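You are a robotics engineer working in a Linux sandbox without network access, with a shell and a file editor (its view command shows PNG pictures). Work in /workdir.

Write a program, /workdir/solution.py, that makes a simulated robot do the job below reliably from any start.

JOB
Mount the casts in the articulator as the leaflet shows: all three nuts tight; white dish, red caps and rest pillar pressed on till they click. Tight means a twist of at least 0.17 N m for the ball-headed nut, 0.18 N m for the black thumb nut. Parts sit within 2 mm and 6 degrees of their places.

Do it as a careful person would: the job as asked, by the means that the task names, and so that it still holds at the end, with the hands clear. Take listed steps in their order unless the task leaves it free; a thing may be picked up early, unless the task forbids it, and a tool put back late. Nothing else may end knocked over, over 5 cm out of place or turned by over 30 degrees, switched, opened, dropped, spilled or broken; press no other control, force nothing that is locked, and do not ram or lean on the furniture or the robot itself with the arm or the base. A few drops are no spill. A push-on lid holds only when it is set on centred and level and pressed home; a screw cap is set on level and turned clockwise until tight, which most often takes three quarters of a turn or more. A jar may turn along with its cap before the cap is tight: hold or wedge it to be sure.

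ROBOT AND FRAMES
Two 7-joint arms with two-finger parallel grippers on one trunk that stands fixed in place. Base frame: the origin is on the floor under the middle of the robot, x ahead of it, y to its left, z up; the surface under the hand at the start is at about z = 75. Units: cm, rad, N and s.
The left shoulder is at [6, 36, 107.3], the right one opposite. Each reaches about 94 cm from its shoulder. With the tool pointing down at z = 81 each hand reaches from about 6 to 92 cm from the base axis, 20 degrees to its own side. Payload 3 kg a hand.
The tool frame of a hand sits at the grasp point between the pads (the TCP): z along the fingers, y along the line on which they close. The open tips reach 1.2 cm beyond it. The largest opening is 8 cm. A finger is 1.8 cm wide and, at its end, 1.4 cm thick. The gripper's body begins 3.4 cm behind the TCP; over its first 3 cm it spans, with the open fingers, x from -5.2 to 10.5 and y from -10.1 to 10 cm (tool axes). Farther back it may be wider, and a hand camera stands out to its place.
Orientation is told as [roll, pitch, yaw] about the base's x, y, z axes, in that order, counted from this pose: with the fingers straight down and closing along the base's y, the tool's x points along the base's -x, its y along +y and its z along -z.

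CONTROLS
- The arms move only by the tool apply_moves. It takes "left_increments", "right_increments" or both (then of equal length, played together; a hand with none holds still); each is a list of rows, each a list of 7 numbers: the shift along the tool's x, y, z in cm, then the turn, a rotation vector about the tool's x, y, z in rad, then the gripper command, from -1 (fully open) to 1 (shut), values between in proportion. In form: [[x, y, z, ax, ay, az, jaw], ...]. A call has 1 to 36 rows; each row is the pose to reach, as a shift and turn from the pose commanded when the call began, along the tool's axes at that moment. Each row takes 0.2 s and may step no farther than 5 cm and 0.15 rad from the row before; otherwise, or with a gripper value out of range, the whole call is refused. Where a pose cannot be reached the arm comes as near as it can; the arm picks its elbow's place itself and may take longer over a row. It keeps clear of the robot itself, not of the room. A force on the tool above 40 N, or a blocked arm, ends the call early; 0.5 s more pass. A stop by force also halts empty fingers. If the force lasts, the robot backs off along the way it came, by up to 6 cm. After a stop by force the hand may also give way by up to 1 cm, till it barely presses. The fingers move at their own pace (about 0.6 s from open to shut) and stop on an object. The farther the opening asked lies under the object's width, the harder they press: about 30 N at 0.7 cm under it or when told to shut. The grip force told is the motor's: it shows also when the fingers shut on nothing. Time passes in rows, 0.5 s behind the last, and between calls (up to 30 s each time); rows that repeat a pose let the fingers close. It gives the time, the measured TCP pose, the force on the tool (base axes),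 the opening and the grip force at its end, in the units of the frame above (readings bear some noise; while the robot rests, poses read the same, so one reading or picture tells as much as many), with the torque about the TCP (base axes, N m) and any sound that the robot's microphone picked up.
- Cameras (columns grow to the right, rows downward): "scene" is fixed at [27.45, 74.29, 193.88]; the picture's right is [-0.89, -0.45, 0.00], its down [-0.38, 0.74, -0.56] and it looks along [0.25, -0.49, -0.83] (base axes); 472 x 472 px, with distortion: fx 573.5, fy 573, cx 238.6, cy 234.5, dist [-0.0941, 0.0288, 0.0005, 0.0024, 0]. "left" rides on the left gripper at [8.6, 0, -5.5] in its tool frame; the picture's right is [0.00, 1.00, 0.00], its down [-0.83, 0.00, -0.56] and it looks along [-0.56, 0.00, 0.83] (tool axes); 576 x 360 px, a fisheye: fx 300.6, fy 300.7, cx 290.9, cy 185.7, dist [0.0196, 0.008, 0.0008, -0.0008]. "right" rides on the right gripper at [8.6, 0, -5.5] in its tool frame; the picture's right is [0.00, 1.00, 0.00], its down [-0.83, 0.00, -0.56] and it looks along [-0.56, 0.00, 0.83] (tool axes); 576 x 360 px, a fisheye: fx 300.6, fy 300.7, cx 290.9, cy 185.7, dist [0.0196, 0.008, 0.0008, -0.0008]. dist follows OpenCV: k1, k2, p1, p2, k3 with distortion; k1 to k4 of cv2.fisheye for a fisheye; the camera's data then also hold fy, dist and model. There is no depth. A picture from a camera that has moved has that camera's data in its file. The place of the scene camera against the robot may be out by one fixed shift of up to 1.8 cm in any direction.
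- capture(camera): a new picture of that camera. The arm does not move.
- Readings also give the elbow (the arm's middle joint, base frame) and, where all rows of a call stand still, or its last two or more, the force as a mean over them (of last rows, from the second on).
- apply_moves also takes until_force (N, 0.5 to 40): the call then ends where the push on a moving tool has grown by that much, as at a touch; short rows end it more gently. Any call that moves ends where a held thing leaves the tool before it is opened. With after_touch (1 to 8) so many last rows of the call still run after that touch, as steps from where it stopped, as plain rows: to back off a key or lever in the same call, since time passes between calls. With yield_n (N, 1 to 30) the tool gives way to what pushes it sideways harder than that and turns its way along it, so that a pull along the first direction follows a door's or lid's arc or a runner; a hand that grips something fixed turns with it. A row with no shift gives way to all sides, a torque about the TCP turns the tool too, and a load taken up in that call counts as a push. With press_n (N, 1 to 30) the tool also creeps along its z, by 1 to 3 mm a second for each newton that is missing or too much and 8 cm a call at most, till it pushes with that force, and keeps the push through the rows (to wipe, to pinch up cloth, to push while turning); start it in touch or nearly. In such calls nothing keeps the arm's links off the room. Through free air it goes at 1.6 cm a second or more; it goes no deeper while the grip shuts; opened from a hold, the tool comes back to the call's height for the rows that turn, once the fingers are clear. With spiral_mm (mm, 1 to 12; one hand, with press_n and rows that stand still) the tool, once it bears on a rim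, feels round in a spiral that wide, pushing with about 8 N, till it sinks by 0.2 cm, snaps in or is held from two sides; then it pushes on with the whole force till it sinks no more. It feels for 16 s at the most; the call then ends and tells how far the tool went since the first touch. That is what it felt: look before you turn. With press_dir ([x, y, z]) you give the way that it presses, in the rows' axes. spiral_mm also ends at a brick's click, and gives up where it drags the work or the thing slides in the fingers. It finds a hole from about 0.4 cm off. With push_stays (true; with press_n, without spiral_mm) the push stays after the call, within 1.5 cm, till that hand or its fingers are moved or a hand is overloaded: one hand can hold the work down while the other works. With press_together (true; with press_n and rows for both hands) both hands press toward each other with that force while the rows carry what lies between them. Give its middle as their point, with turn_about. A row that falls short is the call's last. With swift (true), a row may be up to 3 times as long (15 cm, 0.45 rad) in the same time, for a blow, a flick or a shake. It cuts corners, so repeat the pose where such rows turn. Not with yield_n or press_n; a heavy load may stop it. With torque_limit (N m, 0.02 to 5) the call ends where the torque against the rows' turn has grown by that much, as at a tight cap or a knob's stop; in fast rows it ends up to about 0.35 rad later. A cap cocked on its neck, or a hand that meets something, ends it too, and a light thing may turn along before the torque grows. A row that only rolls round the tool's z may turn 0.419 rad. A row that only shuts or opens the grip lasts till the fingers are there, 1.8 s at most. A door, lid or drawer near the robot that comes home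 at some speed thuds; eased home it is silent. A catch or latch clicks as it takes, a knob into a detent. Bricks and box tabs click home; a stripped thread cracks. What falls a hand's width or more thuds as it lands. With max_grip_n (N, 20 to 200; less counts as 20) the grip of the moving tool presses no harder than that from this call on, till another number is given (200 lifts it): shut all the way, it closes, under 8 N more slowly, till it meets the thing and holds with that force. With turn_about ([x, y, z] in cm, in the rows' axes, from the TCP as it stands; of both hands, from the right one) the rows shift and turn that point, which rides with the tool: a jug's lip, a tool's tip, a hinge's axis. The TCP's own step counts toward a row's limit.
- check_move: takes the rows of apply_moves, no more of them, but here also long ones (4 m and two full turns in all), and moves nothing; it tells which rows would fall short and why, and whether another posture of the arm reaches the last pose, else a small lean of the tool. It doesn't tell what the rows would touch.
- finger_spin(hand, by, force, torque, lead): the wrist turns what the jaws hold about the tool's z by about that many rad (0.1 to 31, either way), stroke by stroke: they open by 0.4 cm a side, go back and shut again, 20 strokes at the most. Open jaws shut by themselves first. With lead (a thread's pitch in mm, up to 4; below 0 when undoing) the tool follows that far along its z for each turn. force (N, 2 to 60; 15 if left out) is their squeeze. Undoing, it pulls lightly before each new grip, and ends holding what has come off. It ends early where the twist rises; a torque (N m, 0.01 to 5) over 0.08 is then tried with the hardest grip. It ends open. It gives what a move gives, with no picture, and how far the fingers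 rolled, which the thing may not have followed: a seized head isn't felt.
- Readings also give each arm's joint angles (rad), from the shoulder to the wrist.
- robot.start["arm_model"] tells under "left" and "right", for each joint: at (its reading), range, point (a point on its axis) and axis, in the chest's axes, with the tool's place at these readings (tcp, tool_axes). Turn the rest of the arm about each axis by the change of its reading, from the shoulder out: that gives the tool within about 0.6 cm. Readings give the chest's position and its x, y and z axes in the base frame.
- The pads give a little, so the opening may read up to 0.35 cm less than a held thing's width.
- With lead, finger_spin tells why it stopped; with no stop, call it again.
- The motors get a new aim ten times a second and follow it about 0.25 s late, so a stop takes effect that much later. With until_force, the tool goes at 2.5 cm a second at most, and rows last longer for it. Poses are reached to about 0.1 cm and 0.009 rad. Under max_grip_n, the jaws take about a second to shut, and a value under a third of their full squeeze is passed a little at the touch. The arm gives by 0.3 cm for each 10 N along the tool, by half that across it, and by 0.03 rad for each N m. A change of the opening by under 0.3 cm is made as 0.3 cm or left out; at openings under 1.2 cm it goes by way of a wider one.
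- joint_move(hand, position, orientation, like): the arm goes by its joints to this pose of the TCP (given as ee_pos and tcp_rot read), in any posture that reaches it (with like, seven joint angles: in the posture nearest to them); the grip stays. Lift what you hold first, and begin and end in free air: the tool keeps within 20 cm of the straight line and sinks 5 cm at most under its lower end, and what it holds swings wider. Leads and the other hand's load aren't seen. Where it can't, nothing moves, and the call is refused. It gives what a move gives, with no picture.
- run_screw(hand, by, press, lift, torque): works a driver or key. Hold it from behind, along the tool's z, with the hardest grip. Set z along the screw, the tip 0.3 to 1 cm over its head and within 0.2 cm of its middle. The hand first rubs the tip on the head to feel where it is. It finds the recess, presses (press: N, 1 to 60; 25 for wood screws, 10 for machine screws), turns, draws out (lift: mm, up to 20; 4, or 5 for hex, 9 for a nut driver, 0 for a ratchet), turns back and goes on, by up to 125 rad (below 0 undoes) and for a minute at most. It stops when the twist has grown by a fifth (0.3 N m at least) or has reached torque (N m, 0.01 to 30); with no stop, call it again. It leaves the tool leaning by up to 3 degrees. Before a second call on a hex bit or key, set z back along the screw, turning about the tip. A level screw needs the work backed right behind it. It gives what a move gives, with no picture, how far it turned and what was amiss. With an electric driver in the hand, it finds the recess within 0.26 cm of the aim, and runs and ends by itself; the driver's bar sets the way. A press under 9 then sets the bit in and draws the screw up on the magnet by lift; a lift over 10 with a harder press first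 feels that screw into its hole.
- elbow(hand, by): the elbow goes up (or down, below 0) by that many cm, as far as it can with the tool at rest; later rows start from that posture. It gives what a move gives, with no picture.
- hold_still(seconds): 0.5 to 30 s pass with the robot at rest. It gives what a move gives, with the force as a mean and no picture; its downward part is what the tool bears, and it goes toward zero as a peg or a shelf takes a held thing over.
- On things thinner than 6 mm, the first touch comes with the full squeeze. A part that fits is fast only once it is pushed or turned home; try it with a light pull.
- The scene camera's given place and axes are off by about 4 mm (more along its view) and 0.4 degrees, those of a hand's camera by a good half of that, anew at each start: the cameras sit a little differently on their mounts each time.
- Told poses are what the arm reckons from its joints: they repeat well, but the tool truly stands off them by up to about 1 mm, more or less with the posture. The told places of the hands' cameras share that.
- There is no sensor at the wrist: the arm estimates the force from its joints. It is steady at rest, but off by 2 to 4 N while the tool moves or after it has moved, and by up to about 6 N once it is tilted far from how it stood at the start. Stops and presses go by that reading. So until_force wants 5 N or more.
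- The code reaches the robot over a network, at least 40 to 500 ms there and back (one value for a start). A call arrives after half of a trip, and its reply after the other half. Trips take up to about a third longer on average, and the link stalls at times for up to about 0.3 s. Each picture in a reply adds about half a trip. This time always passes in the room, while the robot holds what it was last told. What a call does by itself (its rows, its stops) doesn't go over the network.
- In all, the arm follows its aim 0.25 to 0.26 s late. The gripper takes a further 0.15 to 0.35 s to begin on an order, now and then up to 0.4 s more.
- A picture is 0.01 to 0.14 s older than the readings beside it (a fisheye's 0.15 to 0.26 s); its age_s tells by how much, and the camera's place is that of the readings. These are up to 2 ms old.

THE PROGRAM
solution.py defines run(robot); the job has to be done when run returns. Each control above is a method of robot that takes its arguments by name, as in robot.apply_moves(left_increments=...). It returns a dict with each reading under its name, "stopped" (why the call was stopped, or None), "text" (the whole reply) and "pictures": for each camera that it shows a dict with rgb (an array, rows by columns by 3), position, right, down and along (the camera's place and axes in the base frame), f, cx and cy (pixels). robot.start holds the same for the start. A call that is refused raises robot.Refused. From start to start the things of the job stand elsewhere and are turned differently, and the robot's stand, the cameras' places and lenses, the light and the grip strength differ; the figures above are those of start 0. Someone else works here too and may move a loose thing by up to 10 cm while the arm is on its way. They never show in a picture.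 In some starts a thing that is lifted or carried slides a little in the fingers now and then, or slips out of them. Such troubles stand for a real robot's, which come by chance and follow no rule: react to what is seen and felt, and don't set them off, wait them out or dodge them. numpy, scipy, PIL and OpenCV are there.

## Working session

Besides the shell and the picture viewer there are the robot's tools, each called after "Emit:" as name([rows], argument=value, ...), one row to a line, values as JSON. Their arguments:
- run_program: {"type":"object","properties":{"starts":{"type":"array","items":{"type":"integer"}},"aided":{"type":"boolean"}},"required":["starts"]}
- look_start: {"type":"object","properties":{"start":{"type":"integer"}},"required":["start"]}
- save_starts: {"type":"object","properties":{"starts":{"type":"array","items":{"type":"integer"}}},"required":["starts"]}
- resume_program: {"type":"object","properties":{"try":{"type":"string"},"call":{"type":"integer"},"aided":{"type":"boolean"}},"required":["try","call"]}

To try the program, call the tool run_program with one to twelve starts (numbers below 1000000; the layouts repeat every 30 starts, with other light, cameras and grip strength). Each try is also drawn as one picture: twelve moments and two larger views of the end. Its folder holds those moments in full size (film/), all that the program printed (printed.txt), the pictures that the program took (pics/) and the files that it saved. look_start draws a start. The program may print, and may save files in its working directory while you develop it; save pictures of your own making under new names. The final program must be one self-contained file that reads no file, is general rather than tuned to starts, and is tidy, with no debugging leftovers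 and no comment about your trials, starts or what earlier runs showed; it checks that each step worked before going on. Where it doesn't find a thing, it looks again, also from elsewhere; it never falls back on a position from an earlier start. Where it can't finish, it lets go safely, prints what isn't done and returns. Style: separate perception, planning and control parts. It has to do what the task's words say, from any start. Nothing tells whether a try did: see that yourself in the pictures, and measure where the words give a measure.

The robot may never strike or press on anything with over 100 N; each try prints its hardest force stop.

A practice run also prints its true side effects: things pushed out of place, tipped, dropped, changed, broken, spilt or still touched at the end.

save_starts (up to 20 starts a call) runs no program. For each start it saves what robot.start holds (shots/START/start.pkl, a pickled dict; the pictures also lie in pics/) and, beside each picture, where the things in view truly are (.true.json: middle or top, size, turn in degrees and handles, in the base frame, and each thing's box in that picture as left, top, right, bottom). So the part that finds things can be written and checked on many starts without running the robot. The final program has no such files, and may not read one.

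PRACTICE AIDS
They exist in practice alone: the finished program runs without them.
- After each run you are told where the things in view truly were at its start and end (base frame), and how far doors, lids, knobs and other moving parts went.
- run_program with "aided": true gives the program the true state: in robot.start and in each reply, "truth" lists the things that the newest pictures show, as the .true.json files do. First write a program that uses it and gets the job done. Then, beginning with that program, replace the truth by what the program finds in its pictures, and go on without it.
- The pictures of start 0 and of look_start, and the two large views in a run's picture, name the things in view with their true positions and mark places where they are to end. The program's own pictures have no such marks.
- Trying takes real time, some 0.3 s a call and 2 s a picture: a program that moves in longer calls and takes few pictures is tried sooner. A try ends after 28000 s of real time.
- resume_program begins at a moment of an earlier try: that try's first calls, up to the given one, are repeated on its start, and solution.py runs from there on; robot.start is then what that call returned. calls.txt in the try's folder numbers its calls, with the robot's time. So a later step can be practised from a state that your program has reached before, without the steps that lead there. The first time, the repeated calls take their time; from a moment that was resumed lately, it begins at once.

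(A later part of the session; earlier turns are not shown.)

```bash
cd /workdir; cat src/55_plan* src/60_arm*
```

```text
# =============================================================================
# Planning: grasps, and the moves that bring a part to its place
# =============================================================================

HOLDER = Shape().body(rectangle(1.1, 1.1), 0, 2.8)
RELEASE_SPARE = 0.9         # how far the fingers open to let go
FIRST_TURN = 3.5            # rad by which a nut is turned before it is let go for the first time
EASY = 7.0                  # a way that costs more is worth a stop on the table


def obstacles_of(scene, without=None):
    clouds = [(apply(part.pose, part.kind.shape.skin), 0.4 if part in scene.loose else 0.08) for part in scene.others(without)]
    return Obstacles(scene.desk, clouds + [(apply(pose, HOLDER.skin), 0.1) for pose in scene.holders])


@dataclass
class Grasps:
    """Many grasps of one kind of part: the tool's poses in the part's axes, how they come about, how poor each hold is."""
    tools: np.ndarray
    widths: np.ndarray
    pitches: np.ndarray
    bearings: np.ndarray
    costs: np.ndarray


PAD_POINTS = ((0, 0.3), (0, 0.6), (0, 0.8), (0, 0.92), (0.3, 0.7), (-0.3, 0.7), (0.5, 0.92), (-0.5, 0.92))
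PITCHES = np.arange(-24, 24) * 7.5 * DEG
YAWS = np.arange(24) * 15 * DEG


@lru_cache(None)
def grasps_of(kind):
    rows = []
    for rank, grip in enumerate(kind.grips):
        for pitch, (x, z) in itertools.product(PITCHES, PAD_POINTS):
            tool = tool_pose([0, 0, 0], np.pi / 2, pitch) @ pose_at([-x, 0, -z])
            for bearing in grip.bearings or YAWS:
                cost = 0.5 * rank + z + 4 * abs(x)
                rows.append((pose_at(grip.point, about_z(bearing)) @ tool, grip.width, pitch, bearing, cost))
    return Grasps(*map(np.array, zip(*rows)))


def fits_in_hand(kind, grasp, width):
    """Whether the hand touches the part with its pads alone."""
    fingers, rest, _, _ = hand_model(round(width + 0.5, 1))
    local = apply(inverse(grasp), kind.shape.skin)
    return fingers.distance(local).min() > 0 and rest.distance(local).min() > 0.3


def effort(arm, tools):
    """How much each tool pose is to be avoided, for its slant and for the arm's sake."""
    roll, lean = np.arcsin(np.abs(tools[..., 2, 1]).clip(0, 1)), np.arccos((-tools[..., 2, 2]).clip(-1, 1))
    corners = np.array([[0, 0, 1.2], [10.6, 0, -4.9], [-5.2, 0, -4.3], [0, 10.1, -3.5], [0, -10.1, -3.5]])
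    heights = tools[..., 2, :3] @ corners.T + tools[..., 2, 3, None]
    heights[..., 0] -= 0.9 * np.abs(tools[..., 2, 0])
    cost = (lean / (25 * DEG)) ** 2 + (roll / (8 * DEG)) ** 2 + arm.kinematics.strain(tools)
    return np.where((lean < 56 * DEG) & (heights.min(-1) > TABLE_Z), cost, np.inf)


def equivalents(kind, pose):
    """All the poses in which the part looks and fits the same."""
    yaws = np.arange(kind.symmetry) * 2 * np.pi / kind.symmetry if kind.symmetry else YAWS
    return np.array([pose @ pose_at([0, 0, 0], about_z(yaw)) for yaw in yaws])


@lru_cache(None)
def outcomes(kind, bearing):
    """For each tilt at which the part may be let go: the tilt at which it comes to rest, and the risk on the way."""
    ends, count = kind.settling(bearing), len(TILTS)
    risks = np.full(count, np.inf)
    for k, end in enumerate(ends):
        fall = abs(wrap(TILTS[k] - TILTS[end]))
        doubt = int(max(3, 0.6 * fall / TILT_STEP))
        if fall < 40 * DEG and ends[k - doubt] == ends[(k + doubt) % count] == end:
            risks[k] = (fall / (14 * DEG)) ** 2
    return wrap(TILTS[ends]), risks


def free_spots(scene, part):
    """Plain, level places with room for the part and a hand, and how much each is to be avoided."""
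    desk, size = scene.desk, min(part.kind.shape.radius, 7.5)
    spots = np.stack(np.meshgrid(np.arange(desk.front, desk.front + 45, 1.5), np.arange(desk.right + 14, desk.left, 1.5)), -1)
    spots = spots[(desk.room(spots) > size + 4) & (np.abs(desk.inside_mats(spots)) > size + 1.2)]
    things = [apply(other.pose, other.kind.shape.skin[::3]) for other in scene.others(part)]
    things += [apply(pose, HOLDER.corners) for pose in scene.holders]
    gap = KDTree(np.vstack(things)[:, :2]).query(spots)[0] - size
    plain = KDTree(desk.rough).query(spots)[0] - size
    away = KDTree(apply(scene.site, LOWER.shape.skin)[:, :2]).query(spots)[0] - size
    costs = (0.6 * np.maximum(6 - gap, 0) + 3 * np.maximum(1.5 - plain, 0) + 0.6 * np.maximum(11 - away, 0)
             + 0.03 * np.linalg.norm(spots - part.middle[:2], axis=1) + 0.03 * away)
    usable = (gap > 2.5) & (away > 5)
    return spots[usable], costs[usable]


@dataclass
class Move:
    """One arm takes a part by a grasp and brings it to a target."""
    arm: object
    grasp: np.ndarray           # the tool's pose in the part's axes
    width: float
    opening: float              # with which the fingers come down
    target: np.ndarray          # the part's pose when it is let go
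    settled: np.ndarray = None  # its pose after that, if this is only a stop on the way


class Planner:
    """Chooses how to move one part: straight to its place if a grasp allows that, else to where one will."""

    def __init__(self, arms, scene, part, shunned=()):
        self.arms, self.scene, self.part, self.kind, self.shunned = arms, scene, part, part.kind, shunned
        self.grasps = grasps_of(part.kind)
        self.obstacles = obstacles_of(scene, without=part)
        self.known = {}

    def pick_costs(self, arm):
        tools = self.part.pose @ self.grasps.tools
        costs = self.grasps.costs + effort(arm, tools) + 0.3 * arm.parked
        for name, axes in self.shunned:
            costs += 4.0 * (name == arm.name) * (np.abs(np.einsum('nij,ij->nj', tools[:, :3, :3], axes)).min(1) > 0.95)
        return costs

    def feasible(self, arm, tool, opening):
        key = (arm.name, round(opening, 1), tool[:3].round(2).tobytes())
            self.known[key] = self.obstacles.admit_descent(tool, opening) and self.obstacles.admit_arm(arm.kinematics, tool)

    def pick_opening(self, arm, number):
        """The widest opening with which this grasp can be taken, or None."""
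        key = (arm.name, number)
            grasp, width = self.grasps.tools[number], self.grasps.widths[number]
            openings, tool = [min(8.0, width + spare) for spare in (1.8, 1.2, 0.7)], self.part.pose @ grasp
            good = self.feasible(arm, tool, openings[-1]) and fits_in_hand(self.kind, grasp, width)
            self.known[key] = next(o for o in openings if self.feasible(arm, tool, o)) if good else None

    def move_for(self, arm, number, target, settled=None):
        grasp, width, opening = self.grasps.tools[number], self.grasps.widths[number], self.pick_opening(arm, number)
        if opening and self.feasible(arm, target @ grasp, min(8.0, width + RELEASE_SPARE)):
            return Move(arm, grasp, width, opening, target, settled)
        return None

    def cheapest_first(self, costs, limit=np.inf):
        """Goes through the arms' tables of costs together, and yields an arm and a place in its table."""
        table = np.array(costs)
        for flat in np.argsort(table, axis=None)[:(table < limit).sum()]:
            k, *index = np.unravel_index(flat, table.shape)
            yield self.arms[k], *index

    def can_pick(self):
        options = self.cheapest_first([self.pick_costs(arm) for arm in self.arms], EASY)
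        return any(self.pick_opening(arm, number) for arm, number in options)

    def direct(self, place, screwed=False, limit=np.inf):
        """The easiest move straight to the place. A part that is screwed is held along its axis."""
        goals, costs = equivalents(self.kind, place), []
        numbers = np.flatnonzero(self.grasps.tools[:, 2, 2] < (-0.999 if screwed else -0.55))
        tools = goals[:, None] @ self.grasps.tools[numbers]
        for arm in self.arms:
            if screwed:
                low, high = arm.kinematics.limits[6]
                twist = arm.kinematics.estimate(tools)[1] - arm.side * FIRST_TURN / 2
                turned = 4 * np.maximum(np.abs(twist - (low + high) / 2) - 0.6, 0)
            else:
                turned = 0.8 * (1 + tools[..., :3, 0] @ self.scene.frame.pose[:3, 1])
            costs.append(self.pick_costs(arm)[numbers] + 2 * effort(arm, tools) + turned)
        moves = (self.move_for(arm, numbers[k], goals[goal]) for arm, goal, k in self.cheapest_first(costs, limit))
        return next(filter(None, moves), None)

    def stopover(self):
        """The easiest move to a free spot on which the part comes to rest upright, or at least nearer to that."""
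        grasps, kind = self.grasps, self.kind
        pitches = PITCHES[np.abs(PITCHES) < 56 * DEG]
        tilts = np.round((pitches[:, None] - grasps.pitches) / TILT_STEP).astype(int) % len(TILTS)
        rests, risks = np.zeros(tilts.shape), np.zeros(tilts.shape)
        for bearing in np.unique(grasps.bearings):
            same = grasps.bearings == bearing
            rests[:, same], risks[:, same] = (table[tilts[:, same]] for table in outcomes(kind, bearing))
        tipped = np.abs(rests)
        if kind.slender:
            left = np.where(tipped > 0.5, 0, np.inf)
        else:
            left = np.where(tipped < 0.1, 0, np.where(tipped < tilt_of(self.part.pose) - 0.7, 8 + 2 * tipped, np.inf))
        shared = (pitches[:, None] / (25 * DEG)) ** 2 + risks + left
        spots = free_spots(self.scene, self.part)
        for arm, row, number in self.cheapest_first([self.pick_costs(arm) + shared for arm in self.arms]):
            if self.pick_opening(arm, number):
                released, settled = (kind.laid(tilt, grasps.bearings[number])
                                     for tilt in (TILTS[tilts[row, number]], rests[row, number]))
                moves = (self.move_for(arm, number, spot @ released, spot @ settled)
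                         for spot in self.landings(arm, number, released, *spots))
                move = next(filter(None, moves), None)
                if move:
                    return move
        return None

    def landings(self, arm, number, released, spots, spot_costs):
        """The best spots and turns for setting the part down with this grasp."""
        grasp = self.grasps.tools[number]
        costs = spot_costs + 2 * effort(arm, np.array([tool_pose([x, y, MAT_Z + 2]) for x, y in spots]))
        best = spots[np.argsort(costs)[:40:4]]
        poses = np.array([pose_at([*spot, self.scene.desk.level(spot)], about_z(yaw)) for spot in best for yaw in YAWS[::2]])
        costs = np.repeat(np.sort(costs)[:40:4], len(YAWS[::2])) + effort(arm, poses @ released @ grasp)
        costs += 0.2 * np.abs(arm.kinematics.estimate(poses @ released @ grasp)[1] - arm.kinematics.estimate(self.part.pose @ grasp)[1])
        if self.kind.symmetry == 1:
            costs += 1 - (poses @ released)[:, :3, 1] @ self.scene.site[:3, 1]
        return poses[np.argsort(costs)[:min(12, np.isfinite(costs).sum())]]

    def toward(self, place, screwed=False):
        """The next move toward the place, or None."""
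        return (self.direct(place, screwed, np.inf if self.kind.slender else EASY) or self.stopover()
                or self.direct(place, screwed))


def crowding(parts, pose):
    """Those of the parts that lie too near to a lower frame at this pose."""
    outline = Solids([body * [1, 1, 100] - 50 * UP for body in LOWER.shape.bodies[:2]])
    return [part for part in parts if outline.distance(apply(inverse(pose) @ part.pose, part.kind.shape.corners)).min() < 2.6]


def choose_site(arms, scene):
    """Where the lower frame should stand for both arms to work on it: where it is, if that will do."""
    desk, now = scene.desk, scene.frame.pose
    xs, ys = np.arange(desk.front + 10, max(now[0, 3], 50), 1.0), np.arange(-16, 17, 1.0)
    yaws = {yaw_of(now), -np.pi / 2} if abs(wrap(yaw_of(now) + np.pi / 2)) < 0.6 else {-np.pi / 2}
    sites = [now] + [pose_at([x, y, TABLE_Z], about_z(yaw)) for x, y, yaw in itertools.product(xs, ys, yaws)]
    probes = [pose_at(place, about_z(np.pi / 2) @ DOWN) for place in ((-HINGE_X, HINGE_Y, 12), (HINGE_X, HINGE_Y, 12), (0, NOSE_Y, 4))]
    costs = sum(arm.kinematics.strain(np.array(sites) @ probe) for arm in arms for probe in probes)
    costs = costs + [0.1 * gap_between(site, now)[0] + 2.0 * (site is not now) for site in sites]
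    best = (np.inf, now)
    for k in np.argsort(costs)[:np.isfinite(costs).sum()]:
        if costs[k] >= best[0]:
            break
        outline = apply(sites[k], LOWER.shape.corners[:24])
        if sites[k] is now or (desk.inside_mats(outline).max() < -1.2 and desk.room(outline).min() > 2.5):
            best = min(best, (costs[k] + 1.5 * len(crowding(scene.loose, sites[k])), sites[k]), key=lambda option: option[0])
    return best[1]


def part_in_the_way(arms, scene):
    """A loose part that lies on the frame's site, or so near that the growing articulator would shut it in; or None."""
    crowded = crowding(scene.loose, scene.site)
    if scene.site is not scene.frame.pose:
        crowded += crowding(scene.loose, scene.frame.pose)
    for part in scene.loose:
        if part not in crowded and np.linalg.norm(part.middle - scene.site[:3, 3]) < 20:
            last = max(k for k, step in enumerate(LEAFLET) if step.kind is part.kind)
            built = [Part(step.kind, pose_at(step.place)) for step in LEAFLET[:last]]
            if not Planner(arms, Scene(scene.desk, Part(LOWER, scene.site), [part], built), part).can_pick():
                crowded.append(part)
    return min((part for part in crowded if not part.in_holder), key=lambda part: -part.kind.shape.radius, default=None)


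def sight_lines(arm, point, distance):
    """Tool poses from which the hand's camera sees the point from this distance, and the slant of each sight."""
    poses, slants = [], []
    for yaw, pitch, slant in itertools.product(YAWS, np.array([-30, -15, 0, 15, 30, 45]) * DEG, (-0.2, 0.0, 0.15)):
        tool = tool_pose([0, 0, 0], yaw, pitch)
        poses.append(shifted(tool, point - apply(tool @ arm.mount, distance * np.array([0, np.sin(slant), np.cos(slant)]))))
        slants.append(slant)
    return np.array(poses), np.array(slants)


def viewpoints(arm, scene, part, last, farther=0.0):
    """Two tool poses that show the part from different sides; the second one is turned much like `last`."""
    shape = part.kind.shape
    point = apply(part.pose, [0, 0, shape.corners[:, 2].max() - 2.5]) if part.in_holder else part.middle
    poses, slants = sight_lines(arm, point, 12.5 + farther + (2.0 if part.in_holder else shape.radius))
    sights = unit((poses @ arm.mount)[:, :3, 3] - point)
    base = 0.6 * effort(arm, poses) + 3 * np.abs(slants) + 30 * (sights[:, 2] - 0.83) ** 2
    twists = arm.kinematics.estimate(poses)[1]
    obstacles, chosen = obstacles_of(scene), []
    screens = [other for other in scene.others(part) if np.linalg.norm(other.middle - point) < 22]
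    probes = apply(part.pose, shape.filling[:20])
    for _ in range(2):
        costs = base + 1.5 * np.abs(twists - arm.kinematics.estimate(poses[chosen[-1]] if chosen else last)[1])
        for k in chosen:
            costs = costs + 15 * np.maximum(0.62 - np.linalg.norm(sights - sights[k], axis=1), 0)
        best = (np.inf, None)
        for k in np.argsort(costs)[:np.isfinite(costs).sum()]:
            if costs[k] >= best[0]:
                break
            if obstacles.admit(poses[k], 8.0, 0.8) and obstacles.admit_arm(arm.kinematics, poses[k]):
                eye = (poses[k] @ arm.mount)[:3, 3]
                hidden = sum(other.kind.shape.solids.hide(apply(inverse(other.pose), probes), apply(inverse(other.pose), eye)).mean()
                             for other in screens)
                best = min(best, (costs[k] + 10 * hidden, k))
        if best[1] is not None:
            chosen.append(best[1])
    return [poses[k] for k in chosen[::-1]]


# =============================================================================
# Control: one arm
# =============================================================================

class Setback(Exception):
    """A step did not go as planned; it may be tried again after a new look."""


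class Failure(Exception):
    """The job can't be finished."""


class Arm:
    """One arm with its gripper and camera. Poses are those of the tool in the base frame."""

    def __init__(self, robot, name):
        self.robot, self.name = robot, name
        self.kinematics = Kinematics(robot.start, name)
        self.side = self.kinematics.side
        self.camera = Camera()
        self.jaw, self.parked, self.sounds = -1.0, False, []
        self.reply = robot.start
        self.aim = self.pose        # the pose last commanded, from which rows are counted
        self.mount = inverse(self.pose) @ Picture(robot.start['pictures'][name], self.pose, self.opening, self.camera).told

    def _reading(self, key):
        return self.reply[f'{self.name}_{key}']

    @property
    def pose(self):
        return pose_at(self._reading('ee_pos'), Rotation.from_euler('xyz', self._reading('tcp_rot')).as_matrix() @ DOWN)

    @property
    def opening(self):
        return self._reading('gripper_width')

    @property
    def force(self):
        return np.array(self._reading('force'))

    @property
    def joints(self):
        return np.array(self._reading('joint angles'))

    def call(self, control, **arguments):
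        self.reply = getattr(self.robot, control)(**arguments)
        self.aim, self.parked = self.pose, False
        self.sounds.append(str(self.reply.get('heard') or ''))
        return self.reply

    def rows(self, poses, **options):
        """Runs through the poses, one a row. Returns why it stopped early, if it did."""
        rows = [[*map(float, local[:3, 3]), *map(float, turn_of(local)), float(self.jaw)]
                for local in (inverse(self.aim) @ pose for pose in poses)]
        stopped = self.call('apply_moves', **{f'{self.name}_increments': rows}, **options)['stopped']
        distance, angle = gap_between(self.pose, poses[-1])
        if not stopped and 'press_n' not in options and distance < 0.25 and angle < 0.03:
            self.aim = blend(poses[-1], self.pose, 0.35)
        return stopped

    def follow(self, goals, step=4.0, spin=0.14, rest=0, **options):
        """Goes in straight lines through the goals. Returns why it stopped early, if it did."""
        shortfalls = 0
        while True:
            poses, last = [], self.aim
            for goal in goals:
                distance, angle = gap_between(last, goal)
                count = int(np.ceil(max(distance / step, angle / spin) - 1e-3))
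                poses += [blend(last, goal, (k + 1) / count) for k in range(count)]
                last = goal
            poses += [last] * max(rest, 1 - len(poses))
            batch, goals = poses[:36], poses[36:]
            stopped = self.rows(batch, **options)
            if stopped:
                return stopped
            distance, angle = gap_between(self.pose, batch[-1])
            if distance > 0.5 or angle > 0.04:
                shortfalls, goals = shortfalls + 1, goals or [last]
            if not goals or shortfalls == 3:
                return 'it fell short' if goals else None

    def go(self, goals, **options):
        stopped = self.follow(goals, **options)
        if stopped:
            raise Setback(f'the {self.name} arm stopped on its way ({stopped})')

    def travel(self, goal, obstacles, load=None):
        """Goes to the goal over whatever stands between."""
        opening = self.opening if load else max(self.opening, 4 * (1 - self.jaw))
        self.go(route(self.kinematics, self.pose, self.joints[6], goal, obstacles, opening, load), rest=1)

    def park(self, obstacles=None):
        """Goes to the arm's own side, out of the other's way, and puts the elbow back up."""
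        if not self.parked:
            rest = tool_pose([39, 36 * self.side, 106], 0, 0.25)
            self.aim_jaws(8.0)
            self.travel(rest, obstacles) if obstacles else self.go([rest], rest=1)
            posture = self.kinematics.posture(rest)
            if np.abs(self.joints - posture).max() > 0.9:
                self.call('joint_move', hand=self.name, position=self._reading('ee_pos'), orientation=self._reading('tcp_rot'),
                          like=posture.tolist())
            self.parked = True

    def hover(self, goal):
        """Comes down on the goal from a little higher, taking out what the arm lags on the way."""
        for lift in (0.25, 0.0):
            self.aim = self.pose
            self.go([shifted(goal, UP * lift)], step=1.5, rest=1)
        self.aim = self.pose

    def lower(self, goal, step=0.2, force=8):
        """Goes gently toward the goal. Returns whether it touched something on the way."""
        stopped = self.follow([goal], step=step, until_force=force)
        return stopped is not None

    def press(self, force, poses=None, **options):
        """Pushes straight down with this force, standing still or going through the poses."""
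        down = -self.aim[2, :3]
        return self.rows(poses or [self.aim] * 7, press_n=force, press_dir=down.tolist(), **options)

    def aim_jaws(self, opening):
        """Sets the opening that the fingers take up with the next rows."""
        self.jaw = float(np.clip(1 - opening / 4, -1, 1))

    def set_jaws(self, opening, **options):
        self.aim_jaws(opening)
        return self.rows([self.aim] * 3, **options)

    def picture(self):
        reply = self.robot.capture(camera=self.name)
        return Picture(reply['pictures'][self.name], self.pose, self.opening, self.camera)
```

```bash
cd /workdir; cat src/70_look* src/80_hand* src/90_job*
```

```text
# =============================================================================
# Control: looking
# =============================================================================

class Lookout:
    """Takes the pictures that keep the scene true."""

    SWEEPS = ((0.0, ((39, 34), (55, 34), (70, 34), (70, 11), (55, 11), (39, 11))),
              (0.7, ((44, 36), (60, 36), (74, 30), (62, 16), (58, -2), (42, 8))),
              (-0.7, ((36, 38), (52, 38), (68, 38), (68, 20), (52, 20), (36, 20))))

    def __init__(self, arms):
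        self.arms, self.scene = arms, None

    def park(self, but=None):
        for arm in self.arms:
            if arm is not but and not arm.parked:
                arm.park(self.scene and obstacles_of(self.scene))

    def look_from(self, arm, pose):
        self.park(but=arm)
        arm.aim_jaws(8.0)
        arm.travel(pose, obstacles_of(self.scene))
        return arm.picture()

    def sweep(self, number):
        """Pictures of the whole desk from high above; each number gives other views."""
        yaw, places = self.SWEEPS[number]
        pictures = []
        for arm in self.arms:
            self.park()
            for x, y in places:
                arm.follow([tool_pose([x, arm.side * y, 106], arm.side * yaw, 0.25)], rest=1)
                pictures.append(arm.picture())
        return pictures

    def survey(self):
        """Finds the desk, the lower frame and as many of the parts as show."""
        pictures = []
        for number in range(len(self.SWEEPS)):
            pictures += self.sweep(number)
            for arm in self.arms:
                own = [picture for picture in pictures if picture.camera is arm.camera]
                learn_table_tone(own)
                calibrate_on_fingers(own[-1])
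            self.scene = find_scene(pictures) or self.scene
            if self.scene and min(part.rating for part in self.scene.others()) > TRUSTED:
                break
        if not self.scene or self.scene.frame.rating < TRUSTED:
            raise Failure('the lower frame was not found')

    def finder(self, pictures, part, near=True):
        known = [other for other in self.scene.others(part) if other.rating > TRUSTED]
        return Finder(pictures, self.scene.desk, known, part.middle if near else None)

    def search(self, part):
        """Looks over the whole desk for a part that is not where it was."""
        pictures = []
        for number in range(len(self.SWEEPS)):
            pictures += self.sweep(number)
            if part.update(self.finder(pictures, part, near=False).find(part.kind, thorough=True)):
                return
        raise Failure(f'the {part.kind.name} was not found')

    def inspect(self, arm, part, last):
        """Measures a loose part from close by, ending with the tool turned much like `last`. Returns the pictures."""
        farther = 0.0
        for attempt in range(4):
            expected = part.middle
            pictures = [self.look_from(arm, pose) for pose in viewpoints(arm, self.scene, part, last, farther)]
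            finder = self.finder(pictures, part)
            seen = pictures and (part.update(finder.find(part.kind, part.pose))
                                 or part.update(finder.find(part.kind, part.pose, thorough=True)))
            if seen and not farther and np.linalg.norm(part.middle - expected) < 3:
                return pictures
            if not seen and farther:
                break
            farther = 0.0 if seen else 13.0
        part.rating = 0.0
        raise Setback(f'the {part.kind.name} is not where it was')

    def recheck(self, arm, part, pictures):
        """A last look before the fingers come down."""
        pictures = pictures + [arm.picture()]
        now = self.finder(pictures[-1:], part).judge(part.kind, part.pose, 0.03)
        if now.rating < 0.6 * TRUSTED or np.linalg.norm(now.middle - part.middle) > 0.5:
            raise Setback(f'the {part.kind.name} has moved')
        finder = self.finder(pictures, part)
        part.update(finder.levelled(finder.judge(part.kind, part.pose, 0.05)))

    def track(self, pictures, seat=None):
        """Takes the articulator's pose, and that of one mounted part in it, from the pictures. Returns whether they show it."""
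        scene = self.scene
        fit = fit_articulator(scene, pictures, scene.frame.pose)
        if fit.score < FITTING:
            fit = find_articulator(scene, pictures)
        if fit.score < FITTING:
            return False
        scene.frame.pose = fit.pose
        if seat:
            fit = fit_seat(scene, seat, pictures)
            if fit.score > FITTING:
                seat.pose = squared(inverse(scene.frame.pose) @ fit.pose, seat.pose[2, 3])
        return True

    def calibrate(self, arm):
        """Learns how the arm's camera sits, from three views of the bare lower frame."""
        frame = self.scene.frame
        pictures = [self.look_from(arm, tool_pose(frame.middle + 12 * UP, arm.side * yaw * DEG)) for yaw in (-85, -15, 55)]
        if not self.track(pictures):
            frame.rating = 0.0
            raise Setback('the lower frame is not where it was')
        sights = [(picture, LOWER.shape, False) for picture in pictures] + [(pictures[1], finger_marks(8.0), True)]
        calibrate(arm.camera, sights, FINE, frame.pose)
        self.track(pictures)

    def measure_mounted(self, arm, kind, place):
        """The fit of a part that should sit at this place of the articulator, in the lower frame's axes.

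        A doubtful first look, from where the hand stands, is followed by two from the sides.
        """
        scene, pictures = self.scene, [arm.picture()]
        for again in (False, True):
            part = Part(kind, scene.frame.pose @ place)
            if again:
                scene.loose.append(part)
                poses = viewpoints(arm, scene, part, arm.pose)[::-1]
                pictures = [self.look_from(arm, pose) for pose in poses] or pictures
                scene.loose.remove(part)
            self.track([picture.masked(*part.blocker) for picture in pictures])
            fit = fit_mounted(scene, kind, place, pictures)
            if sits_right(kind, fit, place):
                break
        return fit


# =============================================================================
# Control: handling the parts
# =============================================================================

@dataclass
class Load:
    """A part in the fingers."""
    part: Part
    move: Move
    hold: np.ndarray        # its pose in the tool's axes
    origin: np.ndarray      # the tool's pose when it was taken

    @property
    def pose(self):
        return self.move.arm.pose @ self.hold

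    @property
    def body(self):
        return self.part.kind.shape, self.hold


class Handler:
    """Picks parts up, sets them down and fits them into the articulator."""

    SEATED = 0.27           # how far over its place a part may stop and count as seated
    THREAD_PITCH = 0.125

    def __init__(self, lookout):
        self.lookout, self.scene, self.load = lookout, lookout.scene, None

    def pick(self, part, move, pictures):
        arm, kind = move.arm, part.kind
        clearance = apply(part.pose, kind.shape.corners)[:, 2].max() + 2.6 - (part.pose @ move.grasp)[2, 3]
        arm.aim_jaws(move.opening)
        arm.travel(raised(part.pose @ move.grasp, clearance), obstacles_of(self.scene))
        self.lookout.recheck(arm, part, pictures)
        tool = part.pose @ move.grasp
        arm.hover(raised(tool, clearance - 0.7))
        if arm.lower(tool, step=0.5, force=10) and gap_between(arm.pose, tool)[0] > 0.35:
            arm.go([raised(tool, clearance)])
            raise Setback(f'the fingers met something over the {kind.name}')
        arm.set_jaws(0.0, max_grip_n=kind.squeeze)
        if abs(arm.opening - move.width) > 0.45:
            arm.set_jaws(move.opening)
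            arm.go([raised(tool, clearance)])
            raise Setback(f'the fingers did not close right on the {kind.name}')
        hold = inverse(arm.pose) @ part.pose
        hold[1, 3] -= apply(hold, move.grasp[:3, 3])[1]
        self.load = Load(part, move, hold, arm.pose)
        arm.go([shifted(arm.pose, UP * (3.6 if part.in_holder else 1.5))], step=1.0)

    def carry(self, tool):
        self.load.move.arm.travel(tool, obstacles_of(self.scene, self.load.part), self.load.body)

    def let_go(self, rise=True):
        """Opens the fingers, and takes them up clear of the part."""
        load, arm = self.load, self.load.move.arm
        load.part.pose = load.pose
        arm.set_jaws(min(8.0, load.move.width + RELEASE_SPARE))
        self.load = None
        if rise:
            top = apply(load.part.pose, load.part.kind.shape.corners)[:, 2].max()
            arm.go([raised(arm.pose, top + 4.5 - arm.pose[2, 3])], step=2.0, rest=1)

    def set_down(self, tool, settled):
        """Lowers the load, at this pose of the tool, till it stands."""
        part, arm = self.load.part, self.load.move.arm
        self.carry(shifted(tool, UP * (3.8 if part.in_holder else 1.5)))
        arm.lower(shifted(tool, -0.8 * UP), step=0.3, force=7)
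        self.let_go()
        part.pose = settled

    def put_back(self):
        self.set_down(self.load.origin, self.load.origin @ self.load.hold)

    def tool_for(self, step, turned, lift=0.0):
        """The tool's pose that holds the load this far over its place."""
        return shifted(self.scene.frame.pose @ self.scene.place_of(step) @ turned @ inverse(self.load.hold), UP * lift)

    def height_over(self, step):
        return apply(inverse(self.scene.frame.pose), self.load.pose[:3, 3])[2] - step.place[2]

    def sight(self, step, turned):
        """Brings the load over its place, and measures both the load and the place on the way down."""
        load, arm, seen = self.load, self.load.move.arm, []
        high = max(step.entry + 4, TABLE_Z + 11 - self.tool_for(step, turned)[2, 3])
        lifts, gripped = [high, step.entry + 0.9], load.hold
        for _ in range(5):
            lift = lifts.pop(0)
            if seen:
                arm.go([self.tool_for(step, turned, lift)], step=2.0, rest=1)
            else:
                self.carry(self.tool_for(step, turned, lift))
            picture, before = arm.picture(), self.scene.frame.pose
            fit = fit_held(step.kind, gripped, picture)
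            load.hold = inverse(picture.tool) @ fit.pose
            if gap_between(load.hold, gripped)[0] > 0.25:
                gripped = load.hold
            seen.append(picture.masked(step.kind.shape, fit.pose))
            if not self.lookout.track(seen, self.scene.seat_of(step)):
                lifts, seen = [high + 10, high, step.entry + 0.9], []
            elif gap_between(before, self.scene.frame.pose)[0] > 1.0:
                lifts, seen = [high, step.entry + 0.9], []
            elif not lifts:
                return
        raise Setback('the articulator is not where it was')

    def insert(self, step):
        """Fits the load into its place and lets go. Returns that place, in the lower frame's axes."""
        load, arm = self.load, self.load.move.arm
        turned = squared(inverse(self.scene.frame.pose) @ load.move.target, 0.0)
        turned[:3, 3] = 0
        for shift in (0.0, 0.0, 0.15, -0.15):
            self.sight(step, turned)
            if step.twist and tilt_of(load.hold @ pose_at([0, 0, 0], DOWN)) > 5 * DEG:
                raise Setback(f'the {step.kind.name} sits askew in the fingers')
            goal = shifted(self.tool_for(step, turned), shift * unit(arm.pose[:3, 0] * [1, 1, 0]))
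            arm.hover(shifted(goal, UP * (step.entry + 0.3)))
            arm.sounds.clear()
            arm.lower(shifted(goal, -0.4 * UP), step=0.2 if step.entry < 3 else 0.35)
            if self.start_thread(step) if step.twist else self.feel_home(step):
                break
            arm.go([shifted(arm.pose, UP * (step.entry + 1.5 - self.height_over(step)))], step=1.0)
        else:
            raise Setback(f'the {step.kind.name} did not go into its place')
        if step.clicks:
            self.press_home(step)
        place = self.scene.place_of(step) @ turned
        self.let_go(rise=not step.twist)
        return place

    def feel_home(self, step):
        """Works a load that has stopped short down into its seat. Returns whether it is there."""
        arm, limit = self.load.move.arm, self.SEATED + 0.1 * step.clicks
        for _ in range(3):
            height = self.height_over(step)
            if height > limit:
                arm.press(10, [arm.aim] * 3, spiral_mm=3)
            if self.height_over(step) > height - 0.15:
                break
        return self.height_over(step) <= limit

    def press_home(self, step):
        arm = self.load.move.arm
        for force in (20, 28, 34):
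            if any('snap' in sound or 'click' in sound for sound in arm.sounds):
                return
            arm.press(force)

    def start_thread(self, step):
        """Turns the nut under a light push. Returns whether the thread has drawn it down."""
        arm, axis = self.load.move.arm, self.load.pose[:3, 3]
        if abs(self.height_over(step) - step.entry) > 0.3:
            return False
        arm.press(7, [arm.aim] * 3)
        height = self.height_over(step)
        angles = np.linspace(0, FIRST_TURN, 26)[1:]
        arm.press(7, [turned_about(arm.aim, about_z(-angle), axis) for angle in [*angles, FIRST_TURN]], torque_limit=0.3)
        return height - self.height_over(step) > 0.4 * self.THREAD_PITCH * FIRST_TURN / (2 * np.pi)

    def screw_down(self, arm, step, place):
        """Spins a nut that is started on its thread till it is tight."""
        centre = (self.scene.frame.pose @ place)[:3, 3] + 1.65 * UP
        yaw = yaw_of(arm.pose[:3, :3] @ DOWN.T) + FIRST_TURN / 2
        for _ in range(6):
            arm.go([tool_pose(centre, yaw)], rest=1)
            reply = arm.call('finger_spin', hand=arm.name, by=4 * np.pi, force=20, torque=step.twist, lead=10 * self.THREAD_PITCH)
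            arm.aim_jaws(arm.opening)
            if reply['stopped']:
                break
        arm.go([raised(arm.pose, 5.5)], step=2.0, rest=1)
        return 'torque' in (reply['stopped'] or '')


# =============================================================================
# The job
# =============================================================================

class Job:
    """Goes through the leaflet, and tries again where a step goes wrong."""

    ATTEMPTS = 7

    def __init__(self, robot):
        self.refused = robot.Refused
        self.arms = [Arm(robot, 'left'), Arm(robot, 'right')]
        self.lookout = Lookout(self.arms)
        self.scene = self.handler = None
        self.shunned = []

    def persist(self, action, *arguments):
        """Carries the action out, starting it afresh after each setback."""
        self.shunned = []
        for _ in range(self.ATTEMPTS):
            try:
                return action(*arguments)
            except (Setback, self.refused) as setback:
                reason = str(setback)
                print(f'Trying again: {reason}.')
                self.free_hands()
        raise Failure(reason)

    def free_hands(self):
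        """Puts back what is still held. A part that has slipped out is next looked for under the hand."""
        load = self.handler and self.handler.load
        if not load:
            return
        arm, part = load.move.arm, load.part
        try:
            if arm.opening > load.move.width - 0.6:
                return self.handler.put_back()
        except (Setback, self.refused):
            pass
        place = apply(load.pose, part.kind.shape.middle)
        rest = part.kind.rests[-1 if part.kind.slender else 0]
        part.pose, self.handler.load = pose_at([*place[:2], self.scene.desk.level(place)]) @ rest, None
        arm.set_jaws(min(8.0, load.move.width + RELEASE_SPARE))
        arm.follow([raised(arm.pose, 3.0)])

    def take(self, part, plan):
        """Looks at the part and picks it up for the move that `plan` asks of a planner. Returns that move."""
        if part.rating < TRUSTED:
            self.lookout.search(part)
        move = plan(Planner(self.arms, self.scene, part, self.shunned))
        for _ in range(2):
            arm = move.arm if move else self.arms[int(part.middle[1] < 0)]
            pictures = self.lookout.inspect(arm, part, part.pose @ move.grasp if move else arm.pose)
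            move = plan(Planner([arm], self.scene, part, self.shunned)) or plan(Planner(self.arms, self.scene, part, self.shunned))
            if move and move.arm is arm:
                self.shunned.append((arm.name, (part.pose @ move.grasp)[:3, :3]))
                self.handler.pick(part, move, pictures)
                self.shunned.pop()
                return move
        raise Setback(f'the hands have no room to move the {part.kind.name}')

    def move_aside(self, part):
        move = self.take(part, Planner.stopover)
        self.handler.set_down(move.target @ move.grasp, move.settled)

    def move_frame(self):
        frame, site = self.scene.frame, self.scene.site
        move = self.take(frame, lambda planner: planner.direct(site))
        self.handler.set_down(move.target @ move.grasp, site)

    def set_up(self):
        """Step 1: the lower frame stands where both arms reach it, with room around it."""
        scene = self.scene
        if scene.frame.rating < TRUSTED:
            self.lookout.search(scene.frame)
        scene.site = choose_site(self.arms, scene)
        for _ in scene.loose:
            part = part_in_the_way(self.arms, scene)
            if part is None:
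                break
            self.move_aside(part)
        if scene.site is not scene.frame.pose:
            self.move_frame()
        for arm in sorted(self.arms, key=lambda arm: arm.parked):
            self.lookout.calibrate(arm)

    def mount(self, step):
        scene, handler = self.scene, self.handler
        parts = [part for part in scene.loose if part.kind is step.kind]
        part = min(parts, key=lambda part: (part.rating < TRUSTED, np.linalg.norm(part.middle - scene.frame.middle)))
        for _ in range(4):
            scene.site = scene.frame.pose
            move = self.take(part, lambda planner: planner.toward(scene.frame.pose @ scene.place_of(step), step.twist > 0))
            if move.settled is None:
                break
            handler.set_down(move.target @ move.grasp, move.settled)
        else:
            raise Setback(f'the {step.kind.name} could not be turned upright')
        place = handler.insert(step)
        tight = not step.twist or handler.screw_down(move.arm, step, place)
        scene.loose.remove(part)
        fit = self.lookout.measure_mounted(move.arm, step.kind, place)
        if not (tight and sits_right(step.kind, fit, place)):
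            part.pose = scene.frame.pose @ fit.pose
            scene.loose.append(part)
            raise Setback(f'the {step.kind.name} does not sit right')
        scene.mounted.append(Part(step.kind, squared(blend(place, fit.pose, 0.5), step.place[2])))

    def start(self):
        self.lookout.survey()
        self.scene, self.handler = self.lookout.scene, Handler(self.lookout)

    def work(self):
        self.persist(self.start)
        self.persist(self.set_up)
        for step in LEAFLET:
            self.persist(self.mount, step)

    def withdraw(self):
        self.free_hands()
        for arm in self.arms:
            try:
                arm.park(self.scene and obstacles_of(self.scene))
            except (Setback, self.refused) as setback:
                print(f'The {arm.name} arm is not parked: {setback}.')


def run(robot):
    job = Job(robot)
    try:
        job.work()
        print('The casts are mounted.')
    except Failure as failure:
        left = LEAFLET[len(job.scene.mounted) if job.scene else 0:]
        print(f'Stopped: {failure}. Not mounted: {", ".join(step.kind.name for step in left)}.')
    finally:
        job.withdraw()
```

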